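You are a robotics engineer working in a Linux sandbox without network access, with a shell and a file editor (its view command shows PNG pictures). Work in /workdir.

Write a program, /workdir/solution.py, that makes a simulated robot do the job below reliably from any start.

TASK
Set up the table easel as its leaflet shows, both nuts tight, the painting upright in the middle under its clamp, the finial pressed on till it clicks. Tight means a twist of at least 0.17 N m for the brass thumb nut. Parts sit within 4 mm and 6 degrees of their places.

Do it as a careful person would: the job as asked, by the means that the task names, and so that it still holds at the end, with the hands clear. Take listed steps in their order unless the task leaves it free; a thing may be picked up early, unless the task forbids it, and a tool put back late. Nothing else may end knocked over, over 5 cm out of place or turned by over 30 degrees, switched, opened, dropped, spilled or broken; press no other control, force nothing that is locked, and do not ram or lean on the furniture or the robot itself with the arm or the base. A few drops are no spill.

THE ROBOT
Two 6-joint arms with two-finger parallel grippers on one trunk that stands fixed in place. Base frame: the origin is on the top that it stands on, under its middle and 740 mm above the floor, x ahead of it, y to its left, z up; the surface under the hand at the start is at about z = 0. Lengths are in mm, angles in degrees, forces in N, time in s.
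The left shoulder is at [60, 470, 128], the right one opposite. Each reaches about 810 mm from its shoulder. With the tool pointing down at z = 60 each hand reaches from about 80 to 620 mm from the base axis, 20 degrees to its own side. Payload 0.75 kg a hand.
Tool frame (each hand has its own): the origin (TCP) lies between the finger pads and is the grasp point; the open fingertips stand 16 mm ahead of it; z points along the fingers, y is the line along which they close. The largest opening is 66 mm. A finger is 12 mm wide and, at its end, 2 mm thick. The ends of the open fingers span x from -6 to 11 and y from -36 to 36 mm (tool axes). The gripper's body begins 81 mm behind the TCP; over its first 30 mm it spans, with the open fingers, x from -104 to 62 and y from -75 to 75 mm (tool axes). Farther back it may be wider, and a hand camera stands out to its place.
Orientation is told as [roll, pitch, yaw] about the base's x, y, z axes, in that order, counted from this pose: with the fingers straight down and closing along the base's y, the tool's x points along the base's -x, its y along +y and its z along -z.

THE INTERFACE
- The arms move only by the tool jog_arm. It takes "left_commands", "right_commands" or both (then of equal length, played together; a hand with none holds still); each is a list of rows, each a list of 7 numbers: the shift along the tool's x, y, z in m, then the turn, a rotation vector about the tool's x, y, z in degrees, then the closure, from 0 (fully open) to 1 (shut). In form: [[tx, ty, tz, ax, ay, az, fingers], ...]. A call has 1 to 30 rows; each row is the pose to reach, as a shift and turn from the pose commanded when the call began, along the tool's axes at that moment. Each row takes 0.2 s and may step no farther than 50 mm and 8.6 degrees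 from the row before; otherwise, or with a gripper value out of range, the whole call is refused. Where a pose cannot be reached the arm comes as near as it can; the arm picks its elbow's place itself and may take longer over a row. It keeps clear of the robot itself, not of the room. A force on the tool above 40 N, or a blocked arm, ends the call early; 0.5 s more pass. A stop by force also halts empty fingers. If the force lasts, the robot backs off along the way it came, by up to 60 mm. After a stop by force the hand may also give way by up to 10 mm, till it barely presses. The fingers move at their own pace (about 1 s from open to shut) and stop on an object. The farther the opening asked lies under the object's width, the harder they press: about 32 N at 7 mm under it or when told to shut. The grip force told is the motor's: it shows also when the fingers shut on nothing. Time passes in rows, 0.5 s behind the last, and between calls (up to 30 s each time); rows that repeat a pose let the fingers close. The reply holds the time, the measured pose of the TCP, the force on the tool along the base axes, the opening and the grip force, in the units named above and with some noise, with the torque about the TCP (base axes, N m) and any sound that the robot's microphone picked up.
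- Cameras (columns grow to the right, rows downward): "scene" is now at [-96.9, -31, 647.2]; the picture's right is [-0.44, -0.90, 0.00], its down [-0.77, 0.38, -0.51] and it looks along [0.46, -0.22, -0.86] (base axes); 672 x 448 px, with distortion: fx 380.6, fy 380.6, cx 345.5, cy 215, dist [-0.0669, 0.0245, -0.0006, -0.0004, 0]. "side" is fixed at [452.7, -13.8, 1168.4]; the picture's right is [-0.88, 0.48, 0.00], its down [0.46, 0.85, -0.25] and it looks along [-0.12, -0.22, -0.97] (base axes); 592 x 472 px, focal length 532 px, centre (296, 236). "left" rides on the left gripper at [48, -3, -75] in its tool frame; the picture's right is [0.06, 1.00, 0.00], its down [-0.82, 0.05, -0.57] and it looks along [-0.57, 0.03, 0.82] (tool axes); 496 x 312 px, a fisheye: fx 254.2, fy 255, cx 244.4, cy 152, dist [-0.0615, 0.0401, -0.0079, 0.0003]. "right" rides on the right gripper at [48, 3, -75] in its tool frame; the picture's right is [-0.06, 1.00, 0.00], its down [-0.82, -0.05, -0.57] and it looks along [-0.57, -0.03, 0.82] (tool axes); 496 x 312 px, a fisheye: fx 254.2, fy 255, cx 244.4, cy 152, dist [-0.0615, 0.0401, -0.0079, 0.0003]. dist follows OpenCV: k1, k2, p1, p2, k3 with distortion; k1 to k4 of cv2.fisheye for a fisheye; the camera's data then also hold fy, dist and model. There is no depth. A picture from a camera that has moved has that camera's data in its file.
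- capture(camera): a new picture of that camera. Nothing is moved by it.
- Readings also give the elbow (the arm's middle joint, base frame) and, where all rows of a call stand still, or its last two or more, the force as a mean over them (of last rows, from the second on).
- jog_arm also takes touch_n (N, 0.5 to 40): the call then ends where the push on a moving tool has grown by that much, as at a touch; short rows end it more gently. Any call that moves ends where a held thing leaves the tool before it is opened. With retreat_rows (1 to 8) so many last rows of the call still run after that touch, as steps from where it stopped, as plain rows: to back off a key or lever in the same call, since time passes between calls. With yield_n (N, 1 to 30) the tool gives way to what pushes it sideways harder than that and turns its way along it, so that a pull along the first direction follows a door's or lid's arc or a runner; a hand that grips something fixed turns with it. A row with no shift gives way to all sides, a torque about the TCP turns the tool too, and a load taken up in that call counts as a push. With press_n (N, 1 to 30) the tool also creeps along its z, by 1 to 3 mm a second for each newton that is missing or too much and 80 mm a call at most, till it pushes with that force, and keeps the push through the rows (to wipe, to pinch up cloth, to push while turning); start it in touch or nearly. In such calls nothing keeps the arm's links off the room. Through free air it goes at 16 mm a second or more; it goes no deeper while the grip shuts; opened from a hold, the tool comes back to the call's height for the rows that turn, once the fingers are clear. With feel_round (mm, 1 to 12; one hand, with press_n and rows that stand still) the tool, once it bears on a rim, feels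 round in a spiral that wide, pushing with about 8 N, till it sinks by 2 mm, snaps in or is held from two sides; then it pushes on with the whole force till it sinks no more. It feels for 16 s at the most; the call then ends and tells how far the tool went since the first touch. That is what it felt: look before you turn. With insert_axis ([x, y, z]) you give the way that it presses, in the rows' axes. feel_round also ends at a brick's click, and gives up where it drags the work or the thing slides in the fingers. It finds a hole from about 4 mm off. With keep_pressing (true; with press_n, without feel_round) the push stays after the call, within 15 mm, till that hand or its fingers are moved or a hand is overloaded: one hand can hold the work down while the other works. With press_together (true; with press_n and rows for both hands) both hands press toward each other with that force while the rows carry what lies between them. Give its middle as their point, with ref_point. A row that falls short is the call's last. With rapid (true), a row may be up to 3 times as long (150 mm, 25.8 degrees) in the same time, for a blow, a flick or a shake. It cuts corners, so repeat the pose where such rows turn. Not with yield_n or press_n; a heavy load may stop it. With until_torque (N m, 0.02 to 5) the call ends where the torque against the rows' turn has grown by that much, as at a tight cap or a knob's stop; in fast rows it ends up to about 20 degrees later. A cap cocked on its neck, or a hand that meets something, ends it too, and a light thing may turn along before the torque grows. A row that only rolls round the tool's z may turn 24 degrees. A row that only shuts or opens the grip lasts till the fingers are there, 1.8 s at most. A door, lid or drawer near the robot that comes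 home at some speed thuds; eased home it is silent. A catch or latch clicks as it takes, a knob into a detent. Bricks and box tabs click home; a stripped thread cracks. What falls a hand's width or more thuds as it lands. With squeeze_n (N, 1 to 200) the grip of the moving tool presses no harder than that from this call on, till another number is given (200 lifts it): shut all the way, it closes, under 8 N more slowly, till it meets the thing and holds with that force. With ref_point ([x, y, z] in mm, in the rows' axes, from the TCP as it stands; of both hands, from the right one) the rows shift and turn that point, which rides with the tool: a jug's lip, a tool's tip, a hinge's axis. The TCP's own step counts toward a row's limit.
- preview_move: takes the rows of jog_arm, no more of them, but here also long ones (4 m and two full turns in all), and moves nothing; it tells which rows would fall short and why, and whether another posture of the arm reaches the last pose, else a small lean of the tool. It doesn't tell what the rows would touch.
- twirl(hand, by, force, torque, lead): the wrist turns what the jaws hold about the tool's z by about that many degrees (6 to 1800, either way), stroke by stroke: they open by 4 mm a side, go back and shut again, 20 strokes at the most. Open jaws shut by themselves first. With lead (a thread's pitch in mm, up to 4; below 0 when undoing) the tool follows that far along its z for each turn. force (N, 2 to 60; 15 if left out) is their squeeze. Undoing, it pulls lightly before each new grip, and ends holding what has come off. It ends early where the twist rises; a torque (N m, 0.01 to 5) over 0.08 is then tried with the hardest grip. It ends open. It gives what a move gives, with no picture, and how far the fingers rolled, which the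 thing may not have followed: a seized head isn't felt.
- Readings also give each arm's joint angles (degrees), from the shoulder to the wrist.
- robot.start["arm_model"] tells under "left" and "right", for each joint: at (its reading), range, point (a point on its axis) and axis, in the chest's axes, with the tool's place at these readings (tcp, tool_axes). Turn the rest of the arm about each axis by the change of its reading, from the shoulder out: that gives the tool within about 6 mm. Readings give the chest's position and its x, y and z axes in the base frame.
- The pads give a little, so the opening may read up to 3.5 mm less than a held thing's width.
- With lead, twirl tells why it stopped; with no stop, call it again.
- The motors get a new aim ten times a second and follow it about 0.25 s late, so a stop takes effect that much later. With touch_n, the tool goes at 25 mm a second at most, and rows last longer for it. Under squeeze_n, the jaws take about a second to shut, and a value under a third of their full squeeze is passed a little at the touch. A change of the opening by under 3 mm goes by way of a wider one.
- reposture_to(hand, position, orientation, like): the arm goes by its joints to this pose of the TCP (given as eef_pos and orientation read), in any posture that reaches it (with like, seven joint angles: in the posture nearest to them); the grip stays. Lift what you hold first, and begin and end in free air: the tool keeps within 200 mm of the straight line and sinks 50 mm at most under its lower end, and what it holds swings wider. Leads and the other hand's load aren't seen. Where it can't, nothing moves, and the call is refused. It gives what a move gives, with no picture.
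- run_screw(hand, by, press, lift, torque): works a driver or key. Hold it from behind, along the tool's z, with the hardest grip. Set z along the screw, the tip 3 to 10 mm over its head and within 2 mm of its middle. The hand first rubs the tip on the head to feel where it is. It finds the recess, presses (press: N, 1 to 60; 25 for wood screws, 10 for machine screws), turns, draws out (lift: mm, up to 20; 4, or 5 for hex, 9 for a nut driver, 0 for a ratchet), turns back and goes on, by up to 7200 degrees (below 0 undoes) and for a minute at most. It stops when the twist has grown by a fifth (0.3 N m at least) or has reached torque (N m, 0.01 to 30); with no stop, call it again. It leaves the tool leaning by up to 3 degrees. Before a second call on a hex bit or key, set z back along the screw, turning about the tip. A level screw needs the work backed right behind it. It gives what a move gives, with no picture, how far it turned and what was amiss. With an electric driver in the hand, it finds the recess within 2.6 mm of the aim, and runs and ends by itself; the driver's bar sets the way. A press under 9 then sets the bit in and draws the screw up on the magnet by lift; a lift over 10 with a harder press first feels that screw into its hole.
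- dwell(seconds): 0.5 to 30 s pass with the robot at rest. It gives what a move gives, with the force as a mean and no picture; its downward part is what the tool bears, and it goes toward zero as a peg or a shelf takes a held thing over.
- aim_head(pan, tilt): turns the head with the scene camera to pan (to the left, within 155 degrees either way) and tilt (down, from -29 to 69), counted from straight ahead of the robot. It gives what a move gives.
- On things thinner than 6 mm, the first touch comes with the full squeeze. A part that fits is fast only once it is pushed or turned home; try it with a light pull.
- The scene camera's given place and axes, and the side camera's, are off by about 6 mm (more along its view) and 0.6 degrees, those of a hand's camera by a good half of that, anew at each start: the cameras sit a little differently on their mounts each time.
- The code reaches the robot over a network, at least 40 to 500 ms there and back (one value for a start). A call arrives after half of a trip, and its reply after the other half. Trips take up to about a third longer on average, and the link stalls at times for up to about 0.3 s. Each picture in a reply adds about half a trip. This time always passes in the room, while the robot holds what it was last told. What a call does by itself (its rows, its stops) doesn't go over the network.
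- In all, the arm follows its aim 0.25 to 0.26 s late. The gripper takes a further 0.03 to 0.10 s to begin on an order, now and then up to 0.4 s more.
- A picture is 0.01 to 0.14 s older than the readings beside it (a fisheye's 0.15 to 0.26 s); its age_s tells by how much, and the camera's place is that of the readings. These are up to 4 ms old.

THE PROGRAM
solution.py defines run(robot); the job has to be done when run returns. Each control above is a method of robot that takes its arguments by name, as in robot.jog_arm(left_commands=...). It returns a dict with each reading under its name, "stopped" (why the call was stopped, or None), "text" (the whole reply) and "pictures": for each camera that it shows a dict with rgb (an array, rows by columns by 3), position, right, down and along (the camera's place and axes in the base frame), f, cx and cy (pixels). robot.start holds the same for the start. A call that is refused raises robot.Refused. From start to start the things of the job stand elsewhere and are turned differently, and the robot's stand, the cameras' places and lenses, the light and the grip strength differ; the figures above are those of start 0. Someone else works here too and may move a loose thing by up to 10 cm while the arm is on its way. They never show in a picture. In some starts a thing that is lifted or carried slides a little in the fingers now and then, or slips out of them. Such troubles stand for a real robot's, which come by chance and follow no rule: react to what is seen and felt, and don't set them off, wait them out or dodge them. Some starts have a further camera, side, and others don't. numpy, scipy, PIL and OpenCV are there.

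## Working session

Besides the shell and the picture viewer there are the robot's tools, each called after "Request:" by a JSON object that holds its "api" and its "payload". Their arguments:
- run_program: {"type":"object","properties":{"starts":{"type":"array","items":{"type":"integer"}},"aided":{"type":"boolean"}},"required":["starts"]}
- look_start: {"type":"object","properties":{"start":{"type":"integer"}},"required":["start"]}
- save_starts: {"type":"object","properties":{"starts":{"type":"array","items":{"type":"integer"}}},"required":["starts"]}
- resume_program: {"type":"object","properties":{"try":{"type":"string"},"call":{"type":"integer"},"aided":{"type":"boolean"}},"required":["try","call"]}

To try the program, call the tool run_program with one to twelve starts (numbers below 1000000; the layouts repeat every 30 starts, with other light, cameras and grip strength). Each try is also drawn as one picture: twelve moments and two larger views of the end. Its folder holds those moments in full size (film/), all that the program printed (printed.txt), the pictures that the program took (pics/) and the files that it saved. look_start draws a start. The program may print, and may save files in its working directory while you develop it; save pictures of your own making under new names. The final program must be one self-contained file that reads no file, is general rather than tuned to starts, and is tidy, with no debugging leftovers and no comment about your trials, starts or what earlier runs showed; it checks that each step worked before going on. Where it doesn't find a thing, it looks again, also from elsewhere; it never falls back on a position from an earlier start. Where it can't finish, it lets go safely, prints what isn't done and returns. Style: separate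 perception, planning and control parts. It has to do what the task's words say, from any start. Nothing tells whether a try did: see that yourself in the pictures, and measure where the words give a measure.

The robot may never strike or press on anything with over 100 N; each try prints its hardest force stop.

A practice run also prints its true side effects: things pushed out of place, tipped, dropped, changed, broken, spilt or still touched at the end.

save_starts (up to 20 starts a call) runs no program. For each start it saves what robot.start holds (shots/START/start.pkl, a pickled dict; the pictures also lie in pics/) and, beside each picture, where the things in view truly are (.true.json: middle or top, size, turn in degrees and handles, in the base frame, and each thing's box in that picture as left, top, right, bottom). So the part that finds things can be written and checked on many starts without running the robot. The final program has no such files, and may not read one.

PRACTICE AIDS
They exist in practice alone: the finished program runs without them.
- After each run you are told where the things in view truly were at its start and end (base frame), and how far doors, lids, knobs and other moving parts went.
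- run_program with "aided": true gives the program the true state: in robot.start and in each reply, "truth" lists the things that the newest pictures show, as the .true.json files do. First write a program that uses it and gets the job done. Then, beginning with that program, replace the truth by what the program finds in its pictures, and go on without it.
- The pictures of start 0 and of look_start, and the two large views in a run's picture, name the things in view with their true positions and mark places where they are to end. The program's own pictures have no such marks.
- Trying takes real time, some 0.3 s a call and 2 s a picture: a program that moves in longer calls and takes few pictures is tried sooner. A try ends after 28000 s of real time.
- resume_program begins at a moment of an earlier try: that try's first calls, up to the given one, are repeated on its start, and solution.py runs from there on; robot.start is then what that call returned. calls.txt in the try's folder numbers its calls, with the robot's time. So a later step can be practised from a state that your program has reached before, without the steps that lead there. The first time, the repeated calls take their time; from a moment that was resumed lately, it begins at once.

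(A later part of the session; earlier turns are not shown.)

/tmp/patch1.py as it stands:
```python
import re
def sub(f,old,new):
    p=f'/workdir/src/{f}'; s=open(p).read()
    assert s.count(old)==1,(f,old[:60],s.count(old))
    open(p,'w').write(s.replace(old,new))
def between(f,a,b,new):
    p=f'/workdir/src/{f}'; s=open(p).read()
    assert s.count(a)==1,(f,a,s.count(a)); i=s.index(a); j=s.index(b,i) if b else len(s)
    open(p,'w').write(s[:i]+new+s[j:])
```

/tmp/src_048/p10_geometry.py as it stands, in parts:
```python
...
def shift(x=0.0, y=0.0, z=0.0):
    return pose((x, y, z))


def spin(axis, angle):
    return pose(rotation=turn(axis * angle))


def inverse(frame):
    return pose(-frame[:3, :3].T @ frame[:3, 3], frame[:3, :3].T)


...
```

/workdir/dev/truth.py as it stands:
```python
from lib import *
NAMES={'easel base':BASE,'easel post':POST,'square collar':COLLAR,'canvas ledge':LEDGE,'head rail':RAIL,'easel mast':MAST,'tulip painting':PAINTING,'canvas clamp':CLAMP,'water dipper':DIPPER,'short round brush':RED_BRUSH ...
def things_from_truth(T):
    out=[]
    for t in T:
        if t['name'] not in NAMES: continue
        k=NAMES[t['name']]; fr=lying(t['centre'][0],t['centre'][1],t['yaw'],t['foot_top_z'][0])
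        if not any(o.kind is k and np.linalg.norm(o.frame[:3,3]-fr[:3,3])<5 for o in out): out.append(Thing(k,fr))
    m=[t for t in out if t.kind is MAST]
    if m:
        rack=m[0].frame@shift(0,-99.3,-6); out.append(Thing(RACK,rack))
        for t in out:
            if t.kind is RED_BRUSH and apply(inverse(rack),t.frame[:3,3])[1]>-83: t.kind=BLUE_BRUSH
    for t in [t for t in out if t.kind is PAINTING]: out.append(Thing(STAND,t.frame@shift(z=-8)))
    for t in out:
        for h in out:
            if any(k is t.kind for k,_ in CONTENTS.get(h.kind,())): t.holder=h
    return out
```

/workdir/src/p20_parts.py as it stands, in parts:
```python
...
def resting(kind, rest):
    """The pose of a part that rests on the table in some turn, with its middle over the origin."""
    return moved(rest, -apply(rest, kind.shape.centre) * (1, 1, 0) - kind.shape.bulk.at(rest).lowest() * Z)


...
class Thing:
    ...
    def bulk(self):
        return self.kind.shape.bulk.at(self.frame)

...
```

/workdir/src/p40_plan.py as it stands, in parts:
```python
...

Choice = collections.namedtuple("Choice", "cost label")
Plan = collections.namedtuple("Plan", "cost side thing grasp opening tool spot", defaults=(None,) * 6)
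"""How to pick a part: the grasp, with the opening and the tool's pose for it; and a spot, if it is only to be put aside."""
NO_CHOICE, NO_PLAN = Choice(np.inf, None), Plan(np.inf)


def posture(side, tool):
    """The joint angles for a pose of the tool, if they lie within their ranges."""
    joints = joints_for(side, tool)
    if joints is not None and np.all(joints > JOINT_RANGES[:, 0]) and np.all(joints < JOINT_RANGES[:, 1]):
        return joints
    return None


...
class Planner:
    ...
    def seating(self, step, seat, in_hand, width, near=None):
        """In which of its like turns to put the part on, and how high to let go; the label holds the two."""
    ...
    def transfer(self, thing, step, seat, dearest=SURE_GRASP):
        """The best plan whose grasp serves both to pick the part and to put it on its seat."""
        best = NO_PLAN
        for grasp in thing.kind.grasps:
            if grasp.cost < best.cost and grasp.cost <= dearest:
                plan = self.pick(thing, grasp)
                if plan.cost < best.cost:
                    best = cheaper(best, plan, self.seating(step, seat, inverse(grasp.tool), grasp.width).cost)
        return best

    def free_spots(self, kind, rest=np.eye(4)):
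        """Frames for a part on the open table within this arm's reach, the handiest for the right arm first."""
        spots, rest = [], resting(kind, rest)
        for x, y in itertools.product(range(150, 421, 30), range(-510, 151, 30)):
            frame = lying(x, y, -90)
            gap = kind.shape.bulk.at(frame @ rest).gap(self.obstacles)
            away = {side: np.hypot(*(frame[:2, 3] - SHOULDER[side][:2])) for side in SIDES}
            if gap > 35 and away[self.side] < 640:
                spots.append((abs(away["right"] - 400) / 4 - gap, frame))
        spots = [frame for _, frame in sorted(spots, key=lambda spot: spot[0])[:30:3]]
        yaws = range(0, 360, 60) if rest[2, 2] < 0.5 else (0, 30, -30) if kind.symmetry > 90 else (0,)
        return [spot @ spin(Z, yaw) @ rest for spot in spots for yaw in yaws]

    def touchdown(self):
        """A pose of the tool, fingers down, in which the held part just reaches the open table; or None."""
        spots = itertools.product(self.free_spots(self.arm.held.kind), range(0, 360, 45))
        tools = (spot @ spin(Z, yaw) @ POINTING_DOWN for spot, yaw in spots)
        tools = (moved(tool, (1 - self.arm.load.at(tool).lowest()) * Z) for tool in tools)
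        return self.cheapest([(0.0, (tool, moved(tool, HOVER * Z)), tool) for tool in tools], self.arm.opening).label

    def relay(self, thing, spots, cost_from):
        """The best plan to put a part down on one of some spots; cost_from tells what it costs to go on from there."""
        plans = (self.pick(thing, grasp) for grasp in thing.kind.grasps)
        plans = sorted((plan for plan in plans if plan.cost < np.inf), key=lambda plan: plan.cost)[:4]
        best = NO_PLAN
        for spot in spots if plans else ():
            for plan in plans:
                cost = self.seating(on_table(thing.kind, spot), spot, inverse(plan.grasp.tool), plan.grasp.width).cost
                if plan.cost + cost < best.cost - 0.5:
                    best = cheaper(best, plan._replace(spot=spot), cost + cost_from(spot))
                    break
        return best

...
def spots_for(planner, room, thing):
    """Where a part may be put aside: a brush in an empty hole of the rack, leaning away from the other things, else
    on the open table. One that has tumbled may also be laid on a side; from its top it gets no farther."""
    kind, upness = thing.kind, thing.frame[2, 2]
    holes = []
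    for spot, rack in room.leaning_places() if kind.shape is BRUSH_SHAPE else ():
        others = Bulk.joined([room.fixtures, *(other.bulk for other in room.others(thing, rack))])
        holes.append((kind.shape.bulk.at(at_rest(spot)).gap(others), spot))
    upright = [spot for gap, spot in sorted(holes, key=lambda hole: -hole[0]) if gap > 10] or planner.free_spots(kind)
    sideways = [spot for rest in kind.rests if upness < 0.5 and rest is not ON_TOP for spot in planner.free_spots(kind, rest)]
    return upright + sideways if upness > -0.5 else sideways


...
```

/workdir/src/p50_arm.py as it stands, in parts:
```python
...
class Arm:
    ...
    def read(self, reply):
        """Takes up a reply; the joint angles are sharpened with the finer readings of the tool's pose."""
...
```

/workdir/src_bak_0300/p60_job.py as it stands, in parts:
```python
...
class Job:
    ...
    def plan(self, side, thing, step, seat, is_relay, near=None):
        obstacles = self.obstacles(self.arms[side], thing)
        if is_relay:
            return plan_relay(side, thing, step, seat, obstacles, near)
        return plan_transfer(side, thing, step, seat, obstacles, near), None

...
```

```bash
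cd /workdir; cat src/p60_fitter.py src/p70_job.py
```

```text
# ----------------------------------------------------------------------------
# Control: picking parts up and fitting them
# ----------------------------------------------------------------------------
SEARCH_SPIRAL = [0.42 * np.sqrt(max(count - 1, 0)) * np.array([np.cos(2.4 * count), np.sin(2.4 * count)]) for count in range(24)]
RUB, STROKE = 5.0, (-160, 135)
TIGHT, TIGHT_ENOUGH = 0.22, 0.28
"""Twists (N m) as they are read: the least that a nut has to stand, and the one at which the turning ends."""


class Fitter(Scout):
    """Handles the parts with the arm in use; place is where the part in question was last."""

    def __init__(self, robot):
        super().__init__(robot)
        self.place = np.zeros(3)

    def fetch(self, step):
        """Gets a part for the step into a hand; on the way, it or another one may have to be put aside."""
        sighted = None
        for _ in range(20):
            plan = choose_work(self.arms, self.room, step)
            if plan is NO_PLAN:
                break
            arm, self.place = self.use(plan.side), plan.thing.frame[:3, 3]
            try:
                if sighted != (arm, plan.thing):
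                    arm.set_opening(plan.opening)
                    self.go(arm, Planner(arm, self.room, plan.thing).first_look(plan))
                    self.sight(arm, plan.thing)
                    sighted = arm, plan.thing
                    continue
                above = self.grip(arm, plan)
            except FellShort as setback:
                self.report(setback)
                continue
            arm.move(moved(arm.tool, 8 * unit((above - arm.tool)[:3, 3])), pace=4, is_free=False)
            arm.move(above, pace=8)
            if plan.spot is None:
                return
            self.set_down(arm, plan.spot)
            sighted = None
        raise Setback("no grasp was found")

    def grip(self, arm, plan):
        """Takes hold of a part; tells the pose above it that the hand came from."""
        thing, in_part = plan.thing, inverse(plan.thing.frame) @ plan.tool
        thing.failed_picks.append(plan.tool)
        arm.set_opening(plan.opening)
        self.go(arm, posture(arm.side, clear_above(thing, plan.tool)))
        self.sight(arm, thing, is_near=True)
        tool = thing.frame @ in_part
        above = clear_above(thing, tool)
        if not arm.may_reach(above, tool):
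            raise FellShort("the robot keeps its hand off the %s" % thing.kind.name)
        arm.move(above, moved(tool, 5 * unit((above - tool)[:3, 3])), pace=9)
        if np.linalg.norm(arm.miss(tool)[:3]) < 14:
            arm.settle(tool, tolerance=0.9, pace=4)
        miss = arm.miss(tool)
        if np.hypot(*miss[:2]) > 3 or abs(miss[2]) > 5.5:
            arm.move(above, is_free=False)
            raise Setback("the fingers didn't get down to the %s" % thing.kind.name)
        in_hand, arm.width = inverse(arm.tool) @ thing.frame, plan.grasp.width
        arm.open_to(0)
        if not arm.has_hold:
            arm.open_to(plan.opening)
            arm.move(above)
            raise Setback("the fingers didn't close on the %s" % thing.kind.name)
        thing.failed_picks.clear()
        thing.holder = thing.step and thing.holder
        arm.hold(thing, shift(y=-apply(in_hand @ in_part, PINCH)[1]) @ in_hand)
        return above

    def let_go(self, arm, clear=HOVER):
        """Opens the fingers and draws them off the part, by so much at least."""
        thing, arm.held = arm.held, None
        start, up = arm.tool, way_up(thing.frame)
        arm.set_opening(opening_for(arm.width, RELEASE_PLAY))
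        arm.follow([arm.joints] * 3, is_free=False)
        arm.move(moved(start, up * max(clear, clear_height(thing.kind, arm.in_hand, up @ thing.frame[:3, :3]))), pace=9)

    def set_down(self, arm, spot):
        """Puts the held part on the table, or into a hole of the rack."""
        thing, step = arm.held, on_table(arm.held.kind, spot)
        like, _ = self.seating(arm, step, spot)
        self.go(arm, posture(arm.side, raised(spot, step.entry + HOVER) @ like @ inverse(arm.in_hand)))
        with contextlib.suppress(Setback):
            self.measure_held(arm, arm.look())
        arm.settle(raised(spot, step.entry + 8) @ like, arm.in_hand, tolerance=0.8)
        if not is_hole(spot):
            arm.move(raised(spot, -1.5) @ like @ inverse(arm.in_hand), pace=3, is_free=False)
        elif not self.slide(arm, step, spot @ like, -1.5):
            raise Setback("the %s doesn't go into the rack" % thing.kind.name)
        if thing.frame[2, 3] > spot[2, 3] + 4.5:
            raise Setback("the %s doesn't come down on the table" % thing.kind.name)
        self.let_go(arm)
        thing.frame = at_rest(spot) @ like
        if is_hole(spot):
            thing.holder, thing.is_rough = self.room.of_kind(RACK)[0], True
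            self.look_down(arm, spot[:3, 3])

    def lay_down(self, arm):
        """Brings the held part down on the open table however it sits in the fingers, and sees how it comes to lie."""
        thing, tool = arm.held, Planner(arm, self.room).touchdown()
        if tool is None:
            raise Setback("no room was found for the %s" % thing.kind.name)
        self.go(arm, posture(arm.side, moved(tool, HOVER * Z)))
        arm.move(tool, pace=4, is_free=False)
        self.let_go(arm)
        self.room.things.remove(thing)
        self.look_down(arm, thing.middle * (1, 1, 0), may_lie=True)

    def measure_held(self, arm, view):
        """Finds how the part really sits in the fingers: about as it was taken, or else it has slipped.
        A long one may also pivot between them little by little."""
        def fit_about(frame, doubt, tries):
            others = [thing for thing in self.easel.values() if thing is not arm.held]
            return locate(view, arm.held.kind, frame, carried(doubt, pose(-PINCH) @ inverse(arm.tool) @ frame), others, tries, True)

        firm = fit_about(arm.tool @ arm.as_taken, GRIP, 2)
        down = -Z + arm.tool[2, 1] * arm.tool[:3, 1]
        slipped = max((fit_about(moved(arm.held.frame, sunk * down), SLIP, 4) for sunk in (0, 7)), key=lambda fit: fit.evidence)
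        has_slipped = slipped.evidence > firm.evidence + 0.2 * slipped.count + 3
        fit = slipped if has_slipped else firm
        if fit.share < 0.45:
            raise Setback("the %s wasn't seen in the fingers" % arm.held.kind.name)
        arm.held.frame, arm.in_hand = fit.frame, inverse(arm.tool) @ fit.frame
        if has_slipped:
            arm.as_taken = arm.in_hand
        elif arm.held.kind.shape.radius > 50:
            pivot = spin(Y, to_twist(arm.in_hand @ inverse(arm.as_taken))[4])
            arm.as_taken = pose(PINCH) @ pivot @ pose(-PINCH) @ arm.as_taken

    def measure(self, arm, step, doubt):
        """Measures the held part, the base and the parts that guide the held one in one picture."""
        view = arm.look()
        self.measure_held(arm, view)
        shows_base = self.room.measure_base(view, STEADY) or self.easel["base"].is_rough and self.room.measure_base(view, NUDGED)
        if self.easel["base"].is_rough:
            raise Setback("the easel isn't where it was seen")
        self.room.measure_guides(view, [self.easel[name] for name, _ in step.gates if name != "base"], doubt, shows_base)

    def seating(self, arm, step, seat, is_near=False):
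        for slack in (0, -3):
            choice = Planner(arm, self.room, slack=slack).seating(step, seat, arm.in_hand, arm.width, arm.tool if is_near else None)
            if choice.label is not None:
                return choice.label
        raise Setback("the %s can't be seated as it is held" % step.name)

    def bring(self, arm, step):
        """Takes the held part to just above where it goes on; tells the step for its turn, and the height to let go at."""
        seat = seat_for(step, self.easel)
        like, release = self.seating(arm, step, seat)
        self.go(arm, Planner(arm, self.room).lookout(step, seat @ like, self.easel))
        self.measure(arm, step, PLAY)
        seat = seat_for(step, self.easel)
        like, release = self.seating(arm, step, seat, is_near=True)
        arm.move(*(seat @ shift(z=height) @ like @ inverse(arm.in_hand) for height in (step.entry + HOVER, step.entry + 7)), pace=10)
        return step._replace(place=step.place @ like), release

    def peck(self, arm, step, index, line):
        """Pushes the held part lightly at a gate; tells how far aside of the line it went in, None if it didn't."""
        below, inside = (mouth_frame(step, index, height) for height in (PECK_BELOW, PECK_INSIDE))
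        unloaded = arm.force
        if arm.push(line, PECK_BELOW, below)[2] > -1.8 and (arm.force - unloaded) @ line[:3, 2] > 6:
            return None
        height = arm.push(line, PECK_INSIDE, inside)[2]
        if height > -1.8:
            return None
        if height > -3.5:
            arm.push(line, PECK_INSIDE - 2, inside)
        self.measure_held(arm, arm.look())
        miss = arm.miss(line, arm.in_hand @ inside)
        return miss[:2] if miss[2] < -3.5 else None

    def rub(self, arm, step, pressed):
        """From a pose of the tool in which the held part bears on a post, draws it to and fro in a zigzag: the post
        follows only as far as its play goes. Tells whether the step has such a post."""
        if not any(self.easel[name].kind is POST for name, _ in step.gates):
            return False
        base = self.easel["base"].frame
        upright = step.place[0, 3] - (inverse(base) @ pressed @ arm.in_hand)[0, 3]
        ways = np.interp(np.arange(1, 19), (0, 5, 14, 18), (0, upright + RUB, upright - RUB, 0))
        arm.move(*(moved(pressed, base[:3, :3] @ BEAM[:3, :3] @ (way, (-1) ** (count // 2), 0)) for count, way in enumerate(ways)),
                 pressed, pace=5, is_free=False)
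        return True

    def pass_gate(self, arm, step, index):
        """Feels the held part into a close fit; tells how far aside of the gate it went in."""
        above, below = (mouth_frame(step, index, height) for height in (PECK_ABOVE, PECK_BELOW))
        for aside in SEARCH_SPIRAL:
            line = gate_frame(step, index, self.easel) @ shift(*aside)
            arm.settle(line @ shift(z=PECK_ABOVE), arm.in_hand @ above, tolerance=0.6, pace=5)
            miss = self.peck(arm, step, index, line)
            if miss is None and self.rub(arm, step, line @ shift(z=PECK_BELOW) @ inverse(arm.in_hand @ below)):
                miss = self.peck(arm, step, index, line)
            if miss is not None:
                return aside + miss / 2
            arm.push(line, PECK_ABOVE + 1, above, pace=4)
            self.measure(arm, step, PLAY / 9)
        raise Setback("the %s doesn't go in" % step.name)

    def slide(self, arm, step, line, bottom):
        """Slides the held part down a line's z to a height; where it binds, it is rubbed on, or else lifted and tried
        a little aside. Tells whether it got there."""
        for count, aside in enumerate(SEARCH_SPIRAL[1:7]):
            if count:
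                arm.push(line, arm.miss(line, arm.in_hand)[2] + 3)
                self.measure_held(arm, arm.look())
            height = aim = arm.miss(line, arm.in_hand)[2]
            while height < aim + 3.5 and aim > bottom:
                aim = max(min(height, aim) - 9, bottom)
                height = arm.push(line @ shift(*aside), aim, pace=3)[2]
                if height > max(aim + 3.5, bottom + 4.5):
                    aim = height - 4.5
                    if self.rub(arm, step, line @ shift(*aside, aim) @ inverse(arm.in_hand)):
                        height = arm.miss(line, arm.in_hand)[2]
            if height < bottom + 4.5:
                return True
        return False

    def pass_gates(self, arm, step):
        """Takes the held part through its gates; tells the line along which it has gone in."""
        aside = np.zeros(2)
        for index, (_, point) in enumerate(step.gates):
            seat, height = seat_for(step, self.easel), apply(inverse(step.place), point)[2]
            if arm.miss(seat, arm.in_hand)[2] > height + 15 and not self.slide(arm, step, seat @ shift(*aside), height + 8):
                raise Setback("the %s binds on its way down" % step.name)
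            aside = self.pass_gate(arm, step, index) / len(step.gates)
        return seat_for(step, self.easel) @ shift(0 if step.kind is PAINTING else aside[0], aside[1])

    def lower(self, arm, step, line, release):
        """Takes the held part, which is through its gates, down to the height to let go at or as far as it goes."""
        if step.kind is PAINTING:
            arm.settle(line @ shift(z=2), arm.in_hand, tolerance=0.7, pace=3)
        self.slide(arm, step, line @ step.snug, release or -2.5)
        self.measure_held(arm, arm.look())
        miss = arm.miss(line, arm.in_hand)
        deepest_gate = min(apply(inverse(step.place), point)[2] for _, point in step.gates)
        if np.hypot(*miss[:2]) > 9 or miss[2] > deepest_gate - 2.5 or np.hypot(*miss[3:5]) > 8:
            raise Setback("the %s has slid in the fingers instead of going in" % step.name)

    def press_on(self, arm, line):
        """Pushes the held finial down its dowel, a little harder each time, till it clicks."""
        for height in (1, -2, -4, -6, -8, -10):
            if not arm.has_clicked:
                arm.push(line, height)
        if not arm.has_clicked:
            raise Setback("the finial doesn't click")

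    def regrip(self, arm, nut):
        """Lets go of a nut on its stud, winds the wrist back and takes the nut anew."""
        arm.held = None
        arm.open_to(opening_for(arm.width, RELEASE_PLAY))
        arm.roll(STROKE[0] - arm.joints[5], until_torque=0.25)
        fit = locate(arm.look(), NUT, nut.frame, spreads(1.5, 1.5, 1.5, 1, 1, 0.1), self.room.others(nut))
        seat = seat_for(nut.step, self.easel)
        across, back, height = apply(inverse(seat), fit.frame[:3, 3])
        if fit.share < 0.4 or np.hypot(across, back) > 7:
            raise Setback("the nut has left its stud")
        nut.frame = seat @ shift(across, back, max(height, 0))
        upright = turn(np.degrees(np.cross(arm.tool[:3, 2], -seat[:3, 2]))) @ arm.tool[:3, :3]
        arm.settle(pose(apply(nut.frame, 21 * Z), upright), tolerance=0.6, pace=4)
        arm.open_to(0)
        arm.hold(nut, inverse(arm.tool) @ nut.frame)

    def tighten(self, arm):
        """Turns a nut that has begun to bear a little further; tells whether it stood against a firm twist."""
        twists = []
        while len(twists) < 10 and sum(twist > TIGHT_ENOUGH for twist in twists) < 2:
            arm.roll(3)
            twists.append(arm.twist)
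        arm.roll(-2)
        return sorted(twists)[-2] > TIGHT

    def screw_on(self, arm):
        """Runs the held nut down its stud, stroke by stroke, till it is tight."""
        nut = arm.held
        for _ in range(20):
            try:
                arm.roll(STROKE[1] - arm.joints[5], until_torque=0.15)
            except Interrupted:
                if arm.has_hold and self.tighten(arm):
                    return
            self.regrip(arm, nut)
        raise Setback("the nut doesn't come tight")

    def fasten(self, arm, line):
        """Presses the finial on, or screws a nut tight if the wrist can turn it about its own axis."""
        thing = arm.held
        if thing.kind is FINIAL:
            self.press_on(arm, line)
            thing.is_fast = True
        elif thing.kind is NUT and np.hypot(*apply(arm.in_hand, 10 * Z)[:2]) < 2 and angle_between(arm.in_hand[:3, 2], -Z) < 6:
            self.screw_on(arm)
            thing.is_fast = True

    def put_on(self, arm, step):
        """Fits the held part to the easel, and lets go of it."""
        thing, arm.heard = arm.held, ""
        step, release = self.bring(arm, step)
        line = self.pass_gates(arm, step)
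        if step.kind not in FASTENERS:
            self.lower(arm, step, line, release)
        self.room.attach(thing, step)
        self.fasten(arm, line)
        self.let_go(arm, step.entry + HOVER - release)

    def reseat(self, arm, thing):
        """Takes a part on the easel anew, and brings it the rest of its way."""
        step, seat, inspected = thing.step, seat_for(thing.step, self.easel), thing.frame
        plan = Planner(arm, self.room, thing, play=RELEASE_PLAY).transfer(thing, step, seat, 0 if thing.kind is NUT else SURE_GRASP)
        if plan is NO_PLAN:
            raise Setback("no grasp was found")
        self.grip(arm, plan)
        like, release = self.seating(arm, step, seat, is_near=True)
        if step.kind is PAINTING:
            arm.hold(thing, inverse(arm.tool) @ inspected)
            self.lower(arm, step, seat, release)
        elif step.kind not in FASTENERS:
            self.slide(arm, step, seat @ like @ step.snug, release or -2.5)
        self.fasten(arm, seat @ like)
        self.let_go(arm)
# ----------------------------------------------------------------------------
# Control: the job, step by step, and what is done after a setback
# ----------------------------------------------------------------------------
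ATTEMPTS = 8


class Job(Fitter):
    def __init__(self, robot):
        super().__init__(robot)
        self.done, self.retried = [], None

    def persist(self, action, remedy=None):
        """Carries out an action, after each setback anew with a remedy before it; tells whether it succeeded."""
        for attempt in range(ATTEMPTS):
            try:
                if attempt and remedy:
                    remedy()
                action()
                return True
            except (Setback, self.robot.Refused, ArithmeticError, ValueError) as setback:
                self.report(setback)
        return False

    def mount(self, step):
        """Puts a step's part on the easel, unless it is there, and sees that it sits as it should."""
        if step.name not in self.easel:
            if not self.arm.held:
                self.fetch(step)
            self.put_on(self.arm, step)
        thing = self.easel[step.name]
        self.place = thing.frame[:3, 3]
        for _ in range(3):
            if self.inspect(self.arm, thing):
                self.done.append(step.name)
                return
            self.reseat(self.arm, thing)
        raise Setback("the %s doesn't come down to its seat" % step.name)

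    def check_hold(self, step):
        """Lets go of a part that is on the easel, and notes where one was lost that has left the fingers."""
        arm, thing = self.arm, self.arm.held
        arm.open_to(0)
        if thing.step:
            self.let_go(arm)
        elif not arm.has_hold:
            arm.held, self.place = None, thing.frame[:3, 3]
            off_seat = apply(inverse(seat_for(step, self.easel)), self.place)
            if thing.kind is step.kind and np.hypot(*off_seat[:2]) < 10 and off_seat[2] < step.entry + 10:
                self.room.attach(thing, step)
            else:
                self.room.things.remove(thing)

    def withdraw(self, step):
        """Draws the hand up into free air; at the easel, the way that the step's part goes in."""
        arm = self.arm
        is_at_easel = arm.load.at(arm.tool).gap(Bulk.joined(thing.bulk for thing in self.easel.values())) < 8
        up = seat_for(step, self.easel)[:3, 2] if is_at_easel else Z
        for _ in range(14):
            load = arm.load.at(arm.tool)
            if min(load.gap(Planner(arm, self.room).obstacles), load.lowest()) > 8:
                return
            outward = unit((arm.tool[:3, 3] - SHOULDER[arm.side]) * (1, 1, 0)) * (arm.leeway(arm.joints, arm.opening) < 5)
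            arm.move(moved(arm.tool, 14 * up + 7 * outward), pace=4, is_free=False)

    def put_aside(self):
        """Sets the held part down wherever that is easiest."""
        arm, planner = self.arm, Planner(self.arm, self.room)
        spots = spots_for(planner, self.room, arm.held)
        costs = [planner.seating(on_table(arm.held.kind, spot), spot, arm.in_hand, arm.width).cost for spot in spots]
        if min(costs, default=np.inf) < np.inf:
            self.set_down(arm, spots[int(np.argmin(costs))])
        else:
            self.lay_down(arm)

    def recover(self, step):
        """Gets to a known state after a setback. A part that is still held gets one more try before it is taken anew."""
        arm, base = self.arm, self.easel["base"]
        if arm.held:
            self.check_hold(step)
        self.withdraw(step)
        if base.is_rough:
            self.look_down(arm, base.frame[:3, 3])
        if arm.held and arm.held.kind is step.kind and arm.held is not self.retried:
            self.retried = arm.held
        elif arm.held:
            self.retried = None
            self.put_aside()
        elif step.name not in self.easel:
            self.look_for(step.kind, self.place)

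    def build(self):
        """Goes through the leaflet's steps, as long as each part gets onto the easel."""
        self.raise_arms()
        if self.persist(self.survey):
            for step in STEPS:
                self.persist(functools.partial(self.mount, step), functools.partial(self.recover, step))
                if step.name not in self.easel:
                    self.persist(functools.partial(self.give_up, step))
                    return

    def give_up(self, step):
        """Leaves the hand in use empty and in free air."""
        if self.arm.held:
            self.check_hold(step)
        self.withdraw(step)
        if self.arm.held:
            self.put_aside()

    def clear_hands(self):
        for arm in self.arms.values():
            self.park(arm)


def run(robot):
    job = Job(robot)
    job.build()
    job.persist(job.clear_hands)
    undone = [step.name for step in STEPS if step.name not in job.done]
    print("Not done: " + ", ".join(undone) if undone else "The easel is set up.")
```

```bash
cd /workdir; cp -r src /tmp/src_0830; awk 'length>120{print FILENAME":"FNR": "length}' src/p*.py | wc -l; cat dev/t_tumble.py; cat dev/t_plan.py; cat dev/wrap.py
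```

```text
58
import sys,time; sys.path.insert(0,'/workdir/dev')
from lib import *
from truth import things_from_truth
class FA(Arm):
    def __init__(s,side,off): s.side,s.offsets,s.barred,s.held,s.reading,s.trim,s.opening,s.closure=side,off,[],None,PARKED-off,np.zeros((2,6)),66,0
rng=np.random.default_rng(1); RN={id(getattr(sys.modules['lib'],n)):n[3:].lower() for n in 'ON_FRONT ON_BACK ON_RIGHT ON_LEFT ON_TOP'.split()}
for i in map(int,sys.argv[1:]):
  for rest in STEPS[i].kind.rests:
    res=[]; t0=time.time()
    for s in (0,4,7,13,22):
        room=Room(); room.things=things_from_truth(C.truth(s)); base=room.of_kind(BASE)[0]; base.step=BASE_STEP; room.easel['base']=base
        room.wall,room.wall_margin=lying(250,-598 if s%30 in (10,13,14,16,17,23,24,28) else -645,0),8
        arms={k:FA(k,np.zeros(6)) for k in SIDES}
        for st in STEPS[:i]:
            c=[t for t in room.of_kind(st.kind) if t.step is None]
            th=c[0] if c else Thing(st.kind,None)
            if not c: room.things.append(th)
            th.frame=seat_for(st,room.easel); room.attach(th,st)
        st=STEPS[i]; c=[t for t in room.of_kind(st.kind) if t.step is None]
        home=c[0].frame[:2,3] if c else np.array([300,-450]); room.things=[t for t in room.things if t not in c]
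        obst=Planner(arms['right'],room).obstacles
        for k in range(2000):
            fr=lying(*(home+rng.normal(size=2)*(30+k/10)),rng.uniform(0,360))@resting(st.kind,rest)
            if st.kind.shape.bulk.at(fr).gap(obst)>8: break
        th=Thing(st.kind,fr); room.things.append(th); out=''
        for _ in range(6):
            p=choose_work(arms,room,st)
            if p.cost==np.inf: out+='X'; break
            out+='L'*(p.side=='left')+('c' if p.thing is not th else 'T' if p.spot is None else 'r' if p.spot[2,2]>.5 else 's')
            if p.spot is None: break
            p.thing.frame=at_rest(p.spot); p.thing.holder=room.of_kind(RACK)[0] if is_hole(p.spot) else None
        res.append(out)
    print(STEPS[i].name,RN[id(rest)],res,'%.0fs'%(time.time()-t0),flush=True)
import sys,time; sys.path.insert(0,'/workdir/dev')
from lib import *
from truth import things_from_truth
class FA(Arm):
    def __init__(s,side,off): s.side,s.offsets,s.barred,s.held,s.reading,s.trim,s.opening,s.closure=side,off,[],None,PARKED-off,np.zeros((2,6)),66,0
rng=np.random.default_rng(int(os.environ.get('SEED',0))); N=float(os.environ.get('NOISE',0))
for s in map(int,sys.argv[1:]) if len(sys.argv)>1 else range(30):
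    room=Room(); room.things=things_from_truth(C.truth(s)); base=room.of_kind(BASE)[0]; base.step=BASE_STEP; room.easel['base']=base; out=[]; t0=time.time()
    room.wall,room.wall_margin=lying(250,-598 if s%30 in (10,13,14,16,17,23,24,28) else -645,0),8
    arms={k:FA(k,N*rng.normal(size=6)*[.5,.5,.5,2.5,2.5,2.5]) for k in SIDES}
    for st in STEPS:
        seat=seat_for(st,room.easel); th=None
        for _ in range(5):
            if not [t for t in room.of_kind(st.kind) if t.step is None]: out.append('?'); break
            p=choose_work(arms,room,st)
            if p.cost==np.inf: out.append('%s:NONE'%st.kind.name[:3]); th=[t for t in room.of_kind(st.kind) if t.step is None][0]; break
            g=p.grasp.tool; tilt=np.degrees(np.arctan2(g[2,0],-g[2,2])); th=p.thing; narrow=p.opening<min(p.grasp.width+10,66)
            if p.cost>7 and (st.kind not in (COLLAR,LEDGE) or p.cost>10) or p.side=='left' or narrow or p.spot is not None or st.kind in (PAINTING,NUT) and tilt<-14:
                if not(st.kind is CLAMP and p.cost<11): out.append('%s%s%s%s:%.1f/%d'%(th.kind.name[:3],'(L)'*(p.side=='left'),'(R)'*(p.spot is not None),'(narrow)'*narrow,p.cost,round(tilt)))
            if p.spot is None: break
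            th.frame=at_rest(p.spot); th.holder=room.of_kind(RACK)[0] if p.spot[2,3]>3 else None
        if th is None: th=Thing(st.kind,seat); room.things.append(th)
        th.frame=seat; room.attach(th,st)
    print(s,' '.join(out),'%.0fs'%(time.time()-t0),flush=True)
"""Development harness: logging, overlays, checkpoints."""
import lib as L, pickle, time, os, traceback, numpy as np, cv2
from lib import *
class Proxy:
    def __init__(s,robot,n=0): s.r,s.n,s.start,s.t,s.truth=robot,n,robot.start,robot.start.get('t',0),robot.start.get('truth')
    step=None
    def __getattr__(s,name):
        f=getattr(s.r,name)
        if name=='Refused': return f
        def call(**k):
            s.n+=1; r=f(**k); s.t=r.get('t',s.t); s.last=r
            if r.get('pictures'): s.pic=list(r['pictures'].values())[0]
            if r.get('truth') and r.get('pictures'): s.truth=r['truth']
            extra=[l for l in r['text'].split('\n') if l.strip() and not any(l.startswith(w) for w in ('t:','left_','right_','chest','head pan')) and 'joints allow' not in l]
            if extra and name not in('capture','aim_head','preview_move'): log('   reply',name,' / '.join(extra)[:400])
            return r
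        return call
MISS=True; P=None; FILE=None
def log(*a):
    global FILE
    if FILE is None: FILE=open('log.txt','w')
    print('[%d %.0fs]'%(P.n,P.t),*[np.round(x,1) if isinstance(x,np.ndarray) else round(float(x),2) if isinstance(x,(float,np.floating)) else x for x in a],file=FILE,flush=True)
def kindof(shape): return next((k.name for k in vars(L).values() if isinstance(k,Kind) and k.shape is shape),'fingers')
VIEWS=[]; FITS=[]; JOGS=[]; LOOKS=[]; KINDS={id(k):n for n,k in vars(L).items() if isinstance(k,Kind)}
def flush():
    while VIEWS:
        n,v,items=VIEWS.pop(0)
        im=cv2.resize((255*(v.rgb[:,:,::-1]/255)**.8).astype(np.uint8),None,fx=2,fy=2,interpolation=cv2.INTER_CUBIC)
        for i,(sh,fr,bl) in enumerate(items):
            Q,_,_=visible_edges(v,sh,fr,bl)
            if len(Q):
                for u in (v.project(apply(fr,Q))+.5)*2-.5: cv2.circle(im,(int(u[0]*16),int(u[1]*16)),13,[(255,0,0),(0,0,255),(0,200,0),(255,0,255),(255,255,0)][i%5],-1,cv2.LINE_AA,4)
        cv2.imwrite('dbg_%03d.jpg'%n,im[::-1,::-1] if v.fisheye else im,[cv2.IMWRITE_JPEG_QUALITY,92])
def install():
    s0=L.search_shape
    def search(view,shape,guess,cov,blockers=(),tries=3,**k):
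        f=s0(view,shape,guess,cov,blockers,tries,**k)
        if getattr(L,'QUIET',False): return f
        if not VIEWS or VIEWS[-1][1] is not view: flush(); VIEWS.append((P.n,view,[]))
        FITS.append(dict(n=P.n,pic=P.pic,pose=view.pose,kind=kindof(shape),guess=guess,cov=cov,fit=tuple(f),blockers=[(kindof(a) if a not in FINGERS else FINGERS.index(a),b) for a,b in blockers]))
        VIEWS[-1][2].append((shape,f.frame,blockers))
        if shape is not OPEN_FINGERS: log('   fit',kindof(shape),'%.2f/%d'%(f.share,f.count),to_twist(inverse(guess)@f.frame))
        return f
    L.search_shape=search
    def traced(cls,name,show):
        f=getattr(cls,name)
        def g(self,*a,**k):
            r=f(self,*a,**k); show(self,r,*a,**k); return r
        setattr(cls,name,g)
    cw=L.choose_work
    def choose_work(arms,room,st):
        r=cw(arms,room,st)
        if r.thing: log(' work',r.thing.kind.name,r.thing.frame[:3,3].round(),r.side,'cost',r.cost,'tilt',round(np.degrees(np.arctan2(r.grasp.tool[2,0],-r.grasp.tool[2,2]))),'w',r.grasp.width,'open',r.opening,'relay %s'%r.spot[:3,3].round() if r.spot is not None else '')
        return r
    L.choose_work=choose_work
    def report(j,e):
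        log('SETBACK',e)
        if not isinstance(e,Setback): log(traceback.format_exc()[-700:])
    Job.report=report
    m0_=Job.mount
    def mount(j,st):
        i=[s.name for s in STEPS].index(st.name)
        if getattr(P,'step',None)!=i: P.step=i; save(j,i); log('STEP',i,st.name)
        m0_(j,st)
    Job.mount=mount
    traced(Scout,'survey',lambda j,r:log('missing',[k.name for k in j.room.missing()],'rough',[t.kind.name for t in j.room.things if t.is_rough and not t.holder],'wall',j.room.wall[1,3].round(),j.room.wall_margin))
    fi=Finder.__init__
    def finit(f,view,hiding=Bulk()):
        fi(f,view,hiding); LOOKS.append(dict(n=P.n,pic=P.pic,pose=view.pose,doubt=view.doubt,blockers=[(FINGERS.index(a),b) for a,b in view.blockers],hiding=(hiding.frames,hiding.halves),things=[(KINDS[id(t.kind)],t.frame,t.is_rough) for t in P.job.room.things]))
    Finder.__init__=finit
    ff=Finder.find
    def find(f,kind,*a):
        L.QUIET=True; r=ff(f,kind,*a); L.QUIET=False
        if r.frame is not None:
            log('  find',kind.name,r.merit,r.frame[:3,3].round(),round(yaw_of(r.frame)),'up',r.frame[2,:3])
            if not VIEWS or VIEWS[-1][1] is not f.view: flush(); VIEWS.append((P.n,f.view,[]))
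            VIEWS[-1][2].append((kind.shape,f.to_camera@r.frame,[]))
        return r
    Finder.find=find
    traced(Room,'confirm',lambda rm,r,f,th,*a,**k:log('  confirm',th.kind.name,r,'colour %.2f'%f.colour_share(th.kind,th.frame,rm.others(th)),th.frame[:2,3].round(),round(yaw_of(th.frame))))
    traced(Job,'calibrate',lambda j,r,arm:log(' calibrated',arm.offsets,to_twist(inverse(NOMINAL_MOUNT[arm.side])@arm.mount),j.easel['base'].frame[:3,3],yaw_of(j.easel['base'].frame)))
    traced(Job,'grip',lambda j,r,arm,plan:log(' picked',arm.opening,'q',arm.joints.round()))
    traced(Job,'bring',lambda j,r,arm,st:log(' brought; release',r[1],'q',arm.joints.round()))
    traced(Arm,'jog',lambda a,r,*x,**k:JOGS.append(dict(n=P.n,t=P.t,side=a.side,aim=a.aim,reading=a.reading,offsets=a.offsets,F=np.r_[a.reply[a.side+'_force'],a.reply[a.side+'_wrist_torque']],trim=a.trim.copy())))
    traced(Arm,'push',lambda a,r,line,h,*x,**k:MISS and (h<5 or abs(r[2]-h)>2.5) and log('     push',h,'->',r[:3],'F',np.array(a.reply[a.side+'_force']).round()))
    traced(Job,'rub',lambda j,r,arm,st,pr:r and log('     rub ->',arm.miss(pr@arm.in_hand,arm.in_hand)[:3],'F',np.array(arm.reply[arm.side+'_force']).round()))
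    traced(Job,'offset_on_easel',lambda j,r,*a:r is not None and log(' SEATED',r[0],r[1],r[2]))
    mh=Job.measure_held
    def measure_held(j,arm,view):
        t=arm.as_taken; mh(j,arm,view)
        if arm.as_taken is arm.in_hand: log('   SLIPPED',to_twist(pose(-PINCH)@arm.as_taken@inverse(t)@pose(PINCH)))
    Job.measure_held=measure_held
    traced(Job,'regrip',lambda j,r,arm,nut:log('  regrip',apply(inverse(seat_for(nut.step,j.easel)),nut.frame[:3,3])))
    traced(Arm,'roll',lambda a,r,ang,**k:abs(ang)<5 and log('  twist %.2f'%a.twist,a.joints[5]))
    traced(Arm,'may_reach',lambda a,r,*x:r or log('  may not reach'))
    m0=Arm.miss
    def miss(self,frame,in_hand=np.eye(4)):
        r=m0(self,frame,in_hand)
        if self.held and MISS==2: log('     miss',r,'F',np.array(self.reply[self.side+'_force']).round(),self.opening)
        return r
    Arm.miss=miss
def save(job,i):
    class Pk(pickle.Pickler):
        def persistent_id(s,o):
            if o is P: return 'robot'
            if isinstance(o,Kind): return KINDS[id(o)]
    for a in job.arms.values(): a.heard=''
    with open('ck_%s.pkl'%i,'wb') as f: Pk(f).dump((P.n,job))
    log('== checkpoint',i)
def load(robot,path):
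    global P
    P=Proxy(robot)
    class Up(pickle.Unpickler):
        def persistent_load(s,n): return P if n=='robot' else getattr(L,n)
    P.n,job=Up(open(path,'rb')).load(); P.job=job
    return job
def begin(robot):
    global P
    P=Proxy(robot); P.job=Job(P); return P.job
def steps(job,a,b,only=None):
    try:
        if a<0: job.raise_arms(); job.persist(job.survey); a=0
        for i in only or range(a,b):
            st=STEPS[i]; job.persist(functools.partial(job.mount,st),functools.partial(job.recover,st))
            if st.name not in job.easel: job.persist(functools.partial(job.give_up,st)); break
        else: save(job,b)
        if b==15: job.persist(job.clear_hands)
        log('DONE',len(job.done))
        if P.truth: audit(job)
    except Exception: log(traceback.format_exc()[-900:])
    finish()
def audit(job):
    from truth import NAMES
    P.aim_head(pan=-28,tilt=58); P.capture(camera='scene'); T=P.truth
    b=next(t for t in T if t['name']=='easel base'); B=lying(*b['centre'][:2],b['yaw']); out=[]
    for st in STEPS:
        if st.name not in job.easel: continue
        want=apply(st.place,st.kind.shape.centre)
        es=[(apply(inverse(B),t['centre'])-want,t) for t in T if t['name'] in NAMES and NAMES[t['name']].shape is st.kind.shape]
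        if not es: out.append(st.name+' unseen'); continue
        e,t=min(es,key=lambda e:np.linalg.norm(e[0]))
        if np.linalg.norm(e)>2 or st.kind is PAINTING: out.append('%s %s'%(st.name,e.round(1).tolist()))
    log('AUDIT',*out)
def finish():
    pickle.dump(FITS,open('fits.pkl','wb')); pickle.dump(LOOKS,open('looks.pkl','wb')); pickle.dump(JOGS,open('jogs.pkl','wb')); flush(); print('cpu %.0f'%time.process_time())
def load_matching(robot,runs):
    import glob
    best=None
    for r in runs:
        for f in glob.glob(f'/workdir/runs/{r}/ck_*.pkl'):
            job=load(robot,f); d=sum(np.abs(np.array(a.reply[a.side+'_eef_pos'])-robot.start[a.side+'_eef_pos']).sum() for a in job.arms.values())
            if best is None or d<best[0]: best=(d,f)
    job=load(robot,best[1]); job.next=int(best[1].split('ck_')[1][:-4]); log('loaded',*best); return job
```

```bash
cd /workdir; python3 - <<'EOF'
exec(open('/tmp/patch1.py').read())
sub('p40_plan.py','''Choice = collections.namedtuple("Choice", "cost label")
Plan = collections.namedtuple("Plan", "cost side thing grasp opening tool spot", defaults=(None,) * 6)
"""How to pick a part: the grasp, with the opening and the tool's pose for it; and a spot, if it is only to be put aside."""
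NO_CHOICE''','''Choice = collections.namedtuple("Choice", "cost label")


class Plan(collections.namedtuple("Plan", "cost side thing grasp opening tool spot", defaults=(None,) * 6)):
    """How to pick a part: the grasp, with the opening and the tool's pose for it; and a spot, if it is only to be
    put aside."""

    @property
    def in_hand(self):
        return inverse(self.tool) @ self.thing.frame


NO_CHOICE''')
sub('p40_plan.py','self.seating(step, seat, inverse(grasp.tool), grasp.width).cost','self.seating(step, seat, plan.in_hand, grasp.width).cost')
sub('p40_plan.py','spot, inverse(plan.grasp.tool), plan.grasp.width).cost','spot, plan.in_hand, plan.grasp.width).cost')
between('p40_plan.py','    def free_spots(','    def touchdown(','''    def roomy_spots(self, kind, rest, least):
        """Frames for a part in a resting pose on the open table within this arm's reach, with some room round it;
        the handiest for the right arm first."""
        spots = []
        for x, y in itertools.product(range(150, 421, 30), range(-510, 151, 30)):
            frame = shift(x, y) @ rest
            gap = kind.shape.bulk.at(frame).gap(self.obstacles)
            away = {side: np.hypot(*((x, y) - SHOULDER[side][:2])) for side in SIDES}
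            if gap > least and away[self.side] < 640:
                spots.append((abs(away["right"] - 400) / 4 - gap, frame))
        return [frame for _, frame in sorted(spots, key=lambda spot: spot[0])]

    def upright_spots(self, kind):
        spots = self.roomy_spots(kind, spin(Z, -90) @ resting(kind, np.eye(4)), 35)[:30:3]
        return [spot @ spin(Z, yaw) for spot in spots for yaw in ((0, 30, -30) if kind.symmetry > 90 else (0,))]

    def sideways_spots(self, kind):
        rests = (spin(Z, yaw) @ resting(kind, rest) for rest in kind.rests if rest is not ON_TOP
                 for yaw in range(0, 360, 45))
        return [spot for rest in rests for spot in self.roomy_spots(kind, rest, 20)[:24:4]]

''')
sub('p40_plan.py','self.free_spots(self.arm.held.kind)','self.upright_spots(self.arm.held.kind)')
sub('p40_plan.py','''    upright = [spot for gap, spot in sorted(holes, key=lambda hole: -hole[0]) if gap > 10] or planner.free_spots(kind)
    sideways = [spot for rest in kind.rests if upness < 0.5 and rest is not ON_TOP for spot in planner.free_spots(kind, rest)]
    return upright + sideways if upness > -0.5 else sideways
''','''    upright = [spot for gap, spot in sorted(holes, key=lambda hole: -hole[0]) if gap > 10]
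    upright = (upright or planner.upright_spots(kind)) if upness > -0.5 else []
    return upright + (planner.sideways_spots(kind) if upness < 0.5 else [])
''')
EOF
grep -n free_spots src/*.py dev/*.py; (timeout 550 python3 dev/t_tumble.py 0 13 2 > /tmp/tt1.txt 2>&1 &  timeout 550 python3 dev/t_tumble.py 6 8 11 > /tmp/tt2.txt 2>&1; wait); cat /tmp/tt1.txt /tmp/tt2.txt
```

```text
left post front ['sT', 'T', 'sT', 'X', 'sT'] 38s
red brush front ['csT', 'X', 'sT', 'sT', 'sT'] 73s
left collar front ['X', 'csT', 'csT', 'sT', 'rT'] 37s
left nut front ['sT', 'T', 'sT', 'X', 'X'] 100s
left nut top ['sT', 'sT', 'sT', 'csT', 'sT'] 263s
mast front ['sT', 'sT', 'T', 'T', 'T'] 51s
mast right ['sT', 'T', 'T', 'X', 'sT'] 71s
```

```bash
cd /workdir; awk 'length>120{print FILENAME":"FNR": "$0}' src/p*.py | sed 's#src/##'
```

```text
p15_robot.py:71: PEDESTAL_BULK = Bulk.joined([octagon(194, (-128, -118)), octagon(136, (-128, -56)), Bulk.of([(-190, 0), (-50, 50), (-128, -70)])])
p15_robot.py:72: HAND_BULK = Bulk.of([(-32, 32), (-45, 45), (-111, -78)], [(-22, 22), (-75, 75), (-111, -78)], [(-40, 30), (-32, 32), (-170, -111)],
p15_robot.py:74: FINGER_SLICES = np.array([[(-4, 10), (0, 5), (8, 17)], [(-8, 13), (0.5, 10), (-3, 8)], [(-13, 16), (1.5, 16), (-16, -3)],
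p15_robot.py:112:                          [[10.22, 40.52, -43.8], [18.56, 42.23, -52.8]], [[17.83, 41.6, -55.02], [6.51, 41.44, -55.13]]])
p15_robot.py:116:                 [(21, 3.5, -37), (27, 4.5, -45), (27, 5, -56), (21, 25, -37), (27, 25, -45), (27, 25, -56), (-25, 5.5, -52),
p20_parts.py:42: """How far the fingertips keep off the table; and the cost over which a grasp serves only to shift a part on the table."""
p20_parts.py:53: POST = Kind("post", Shape([bevelled(15.7, 15.7, 129, 1.3), turned([(2.9, 129), (2.9, 154), (2, 155)])]), "light wood", 90,
p20_parts.py:58:     [block((-80, 80), (-2.4, 25), (0, 16)), block((-80, 80), (-25, -2.4), (0, 10)), block((-80, 80), (-25, -20), (10, 16))],
p20_parts.py:60:              [grasp for x, cost in ((0, 0), (-45, 4), (45, 4)) for grasp in grasps((x, 0, 9), 50, [0, 180], SLIGHT, cost)]
p20_parts.py:62: RAIL = Kind("head rail", Shape([bar(136, 26.6, (0, 14))], [*(rod(7.2, (0, 14), x) for x in POST_XS), bar(23.6, 13.2, (0, 14))]),
p20_parts.py:79:              + tumbled_grasps((0, 0, 12), 40, [90, 270], height=20) + tumbled_grasps((0, 0, 12), 49, [0, 180], height=20),
p20_parts.py:84:               grasps((0, 0, 27), 40, [0], SLIGHT + (40, -40)) + tumbled_grasps((0, 0, 22), 40, [0], height=38), (ON_FRONT, ON_TOP))
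p20_parts.py:99: FULL_RACK = Kind("full rack", Shape([*RACK.shape.solids, bar(16, 16, (26, 135), 0, -10.7), bar(16, 16, (26, 135), 0, 44.3),
p20_parts.py:100:                                      bar(22, 12, (26, 196), 0, 99.3)]), ["white", "light wood", "light wood", "dark wood"], 360)
p20_parts.py:113:     return Step(name, kind, BEAM @ shift(*place), [(guide, apply(BEAM, point)) for guide, point in gates], *rest, **named)
p30_vision.py:112:     """Edge points, tangents and outward directions (in the shape's axes) that the view shows with the shape at frame."""
p30_vision.py:153:     return np.stack([view.project(apply(frame @ from_twist(0.01 * twist), points)) - pixels for twist in np.eye(6)], -1) / 0.01
p30_vision.py:181: ROUGH, NUDGED, STEADY = spreads(10, 10, 0.3, 0.2, 0.2, 7), spreads(6, 6, 0.1, 0.05, 0.05, 4), spreads(1, 1, 0.1, 0.05, 0.05, 0.4)
p30_vision.py:186: of the painting on its ledge; and of a part in the fingers, as taken or maybe slipped, told in the tool's axes at the pinch."""
p30_vision.py:265:     fit = search_shape(view, kind.shape, guess, doubt if rides_along else doubt + carried(view.doubt, guess), blockers, tries)
p32_find.py:5: COLOURS = {"light wood": ((0.09, 0.36), (-0.56, -0.15), (-0.85, 2)), "dark wood": ((0.12, 0.7), (-0.6, -0.04), (-2.6, -0.35)),
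p32_find.py:29:     return ({colour: chance.permutation(points)[:48] for colour, points in inner.items()}, chance.permutation(hull)[:32])
p32_find.py:128:         return Find(min(fit.share, fit.count / 16) + self.colour_merits(kind, fit.frame, np.zeros((1, 3)))[0], fit.frame)
p37_room.py:33:         wanted = collections.Counter(step.kind for step in STEPS) - collections.Counter(thing.kind for thing in self.things)
p37_room.py:83:             if thing.holder is None and np.linalg.norm(thing.frame[:2, 3] - place[:2]) < radius + thing.kind.shape.radius:
p37_room.py:101:         """Notes the missing parts that show, upright or maybe tumbled. A find counts less where one was mistaken before."""
p37_room.py:107:                 mistakes = sum(thing.kind is kind and is_alike(kind, thing.frame, found.frame) for thing in self.mistakes)
p37_room.py:118:                 found, kind = max(((finder.find_part(kind, may_lie, round_about(thing.middle, 15)), kind) for kind in kinds),
p37_room.py:130:         matches = [(fit, holder) for fit, colour, holder in matches if colour > 0.2 and fit.share > 0.7 and fit.count > 30]
p37_room.py:139:         fit = max((locate(finder.view, thing.kind, frame, lying_doubt(frame, across, yaw), others, 6) for frame in frames),
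p37_room.py:162:         looks = FULL_STAND if any(other.holder is thing for other in self.of_kind(PAINTING)) and thing.kind is STAND else thing.kind
p37_room.py:172:             is_shown = finder.shown(thing.kind, thing.frame, self.others(thing))[1] > (0.8 if thing.kind.grasps else 0.25)
p40_plan.py:55:     """The pose from which the tool comes down to a grasp: along a part in a holder, along the fingers to a small one."""
p40_plan.py:124:         arm_gap, fingers = self.room_round(joints, Bulk(), opening), fingers_bulk(opening).at(tool_at(self.side, joints))
p40_plan.py:157:                 shunned = sum(6 * np.exp(-np.linalg.norm(difference(tool, failed)) / 10) for failed in thing.failed_picks)
p40_plan.py:236:         for offset in sorted(itertools.product((-70, -35, 0, 35, 70), (-70, -45, -22, 0, 22, 45), (0, 40)), key=np.linalg.norm):
p40_plan.py:284:                 cost += np.sqrt(doubt_left(lens, seen.kind, to_camera @ seen.frame, doubt, blockers, (0, 0, 0))[axes].sum())
p40_plan.py:314:                 joined = [next((route + [via] for route in half[:4] if is_open(route[-1], via)), None) for half in routes]
p40_plan.py:336:     """The best plan for one of some parts: to bring it to the step's seat, or else to where the right arm can do that."""
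p40_plan.py:378:                 planners = ((Planner(arms[side], room, other), other) for side, other in itertools.product(SIDES, group))
p50_arm.py:103:         lessons = (0.15 * np.linalg.norm(difference(aim, other) * (1, 1, 1, 2, 2, 2)) - gap - 4 for other, gap in self.barred)
p50_arm.py:185:         """Moves a frame on the held part to a height on a line's z, where it may meet something; tells where it got to."""
p60_fitter.py:4: SEARCH_SPIRAL = [0.42 * np.sqrt(max(count - 1, 0)) * np.array([np.cos(2.4 * count), np.sin(2.4 * count)]) for count in range(24)]
p60_fitter.py:117:             return locate(view, arm.held.kind, frame, carried(doubt, pose(-PINCH) @ inverse(arm.tool) @ frame), others, tries, True)
p60_fitter.py:121:         slipped = max((fit_about(moved(arm.held.frame, sunk * down), SLIP, 4) for sunk in (0, 7)), key=lambda fit: fit.evidence)
p60_fitter.py:137:         shows_base = self.room.measure_base(view, STEADY) or self.easel["base"].is_rough and self.room.measure_base(view, NUDGED)
p60_fitter.py:140:         self.room.measure_guides(view, [self.easel[name] for name, _ in step.gates if name != "base"], doubt, shows_base)
p60_fitter.py:144:             choice = Planner(arm, self.room, slack=slack).seating(step, seat, arm.in_hand, arm.width, arm.tool if is_near else None)
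p60_fitter.py:150:         """Takes the held part to just above where it goes on; tells the step for its turn, and the height to let go at."""
p60_fitter.py:157:         arm.move(*(seat @ shift(z=height) @ like @ inverse(arm.in_hand) for height in (step.entry + HOVER, step.entry + 7)), pace=10)
p60_fitter.py:183:         arm.move(*(moved(pressed, base[:3, :3] @ BEAM[:3, :3] @ (way, (-1) ** (count // 2), 0)) for count, way in enumerate(ways)),
p60_fitter.py:226:             if arm.miss(seat, arm.in_hand)[2] > height + 15 and not self.slide(arm, step, seat @ shift(*aside), height + 8):
p60_fitter.py:293:         elif thing.kind is NUT and np.hypot(*apply(arm.in_hand, 10 * Z)[:2]) < 2 and angle_between(arm.in_hand[:3, 2], -Z) < 6:
p60_fitter.py:311:         plan = Planner(arm, self.room, thing, play=RELEASE_PLAY).transfer(thing, step, seat, 0 if thing.kind is NUT else SURE_GRASP)
p70_job.py:62:             outward = unit((arm.tool[:3, 3] - SHOULDER[arm.side]) * (1, 1, 0)) * (arm.leeway(arm.joints, arm.opening) < 5)
p70_job.py:76:         """Gets to a known state after a setback. A part that is still held gets one more try before it is taken anew."""
```

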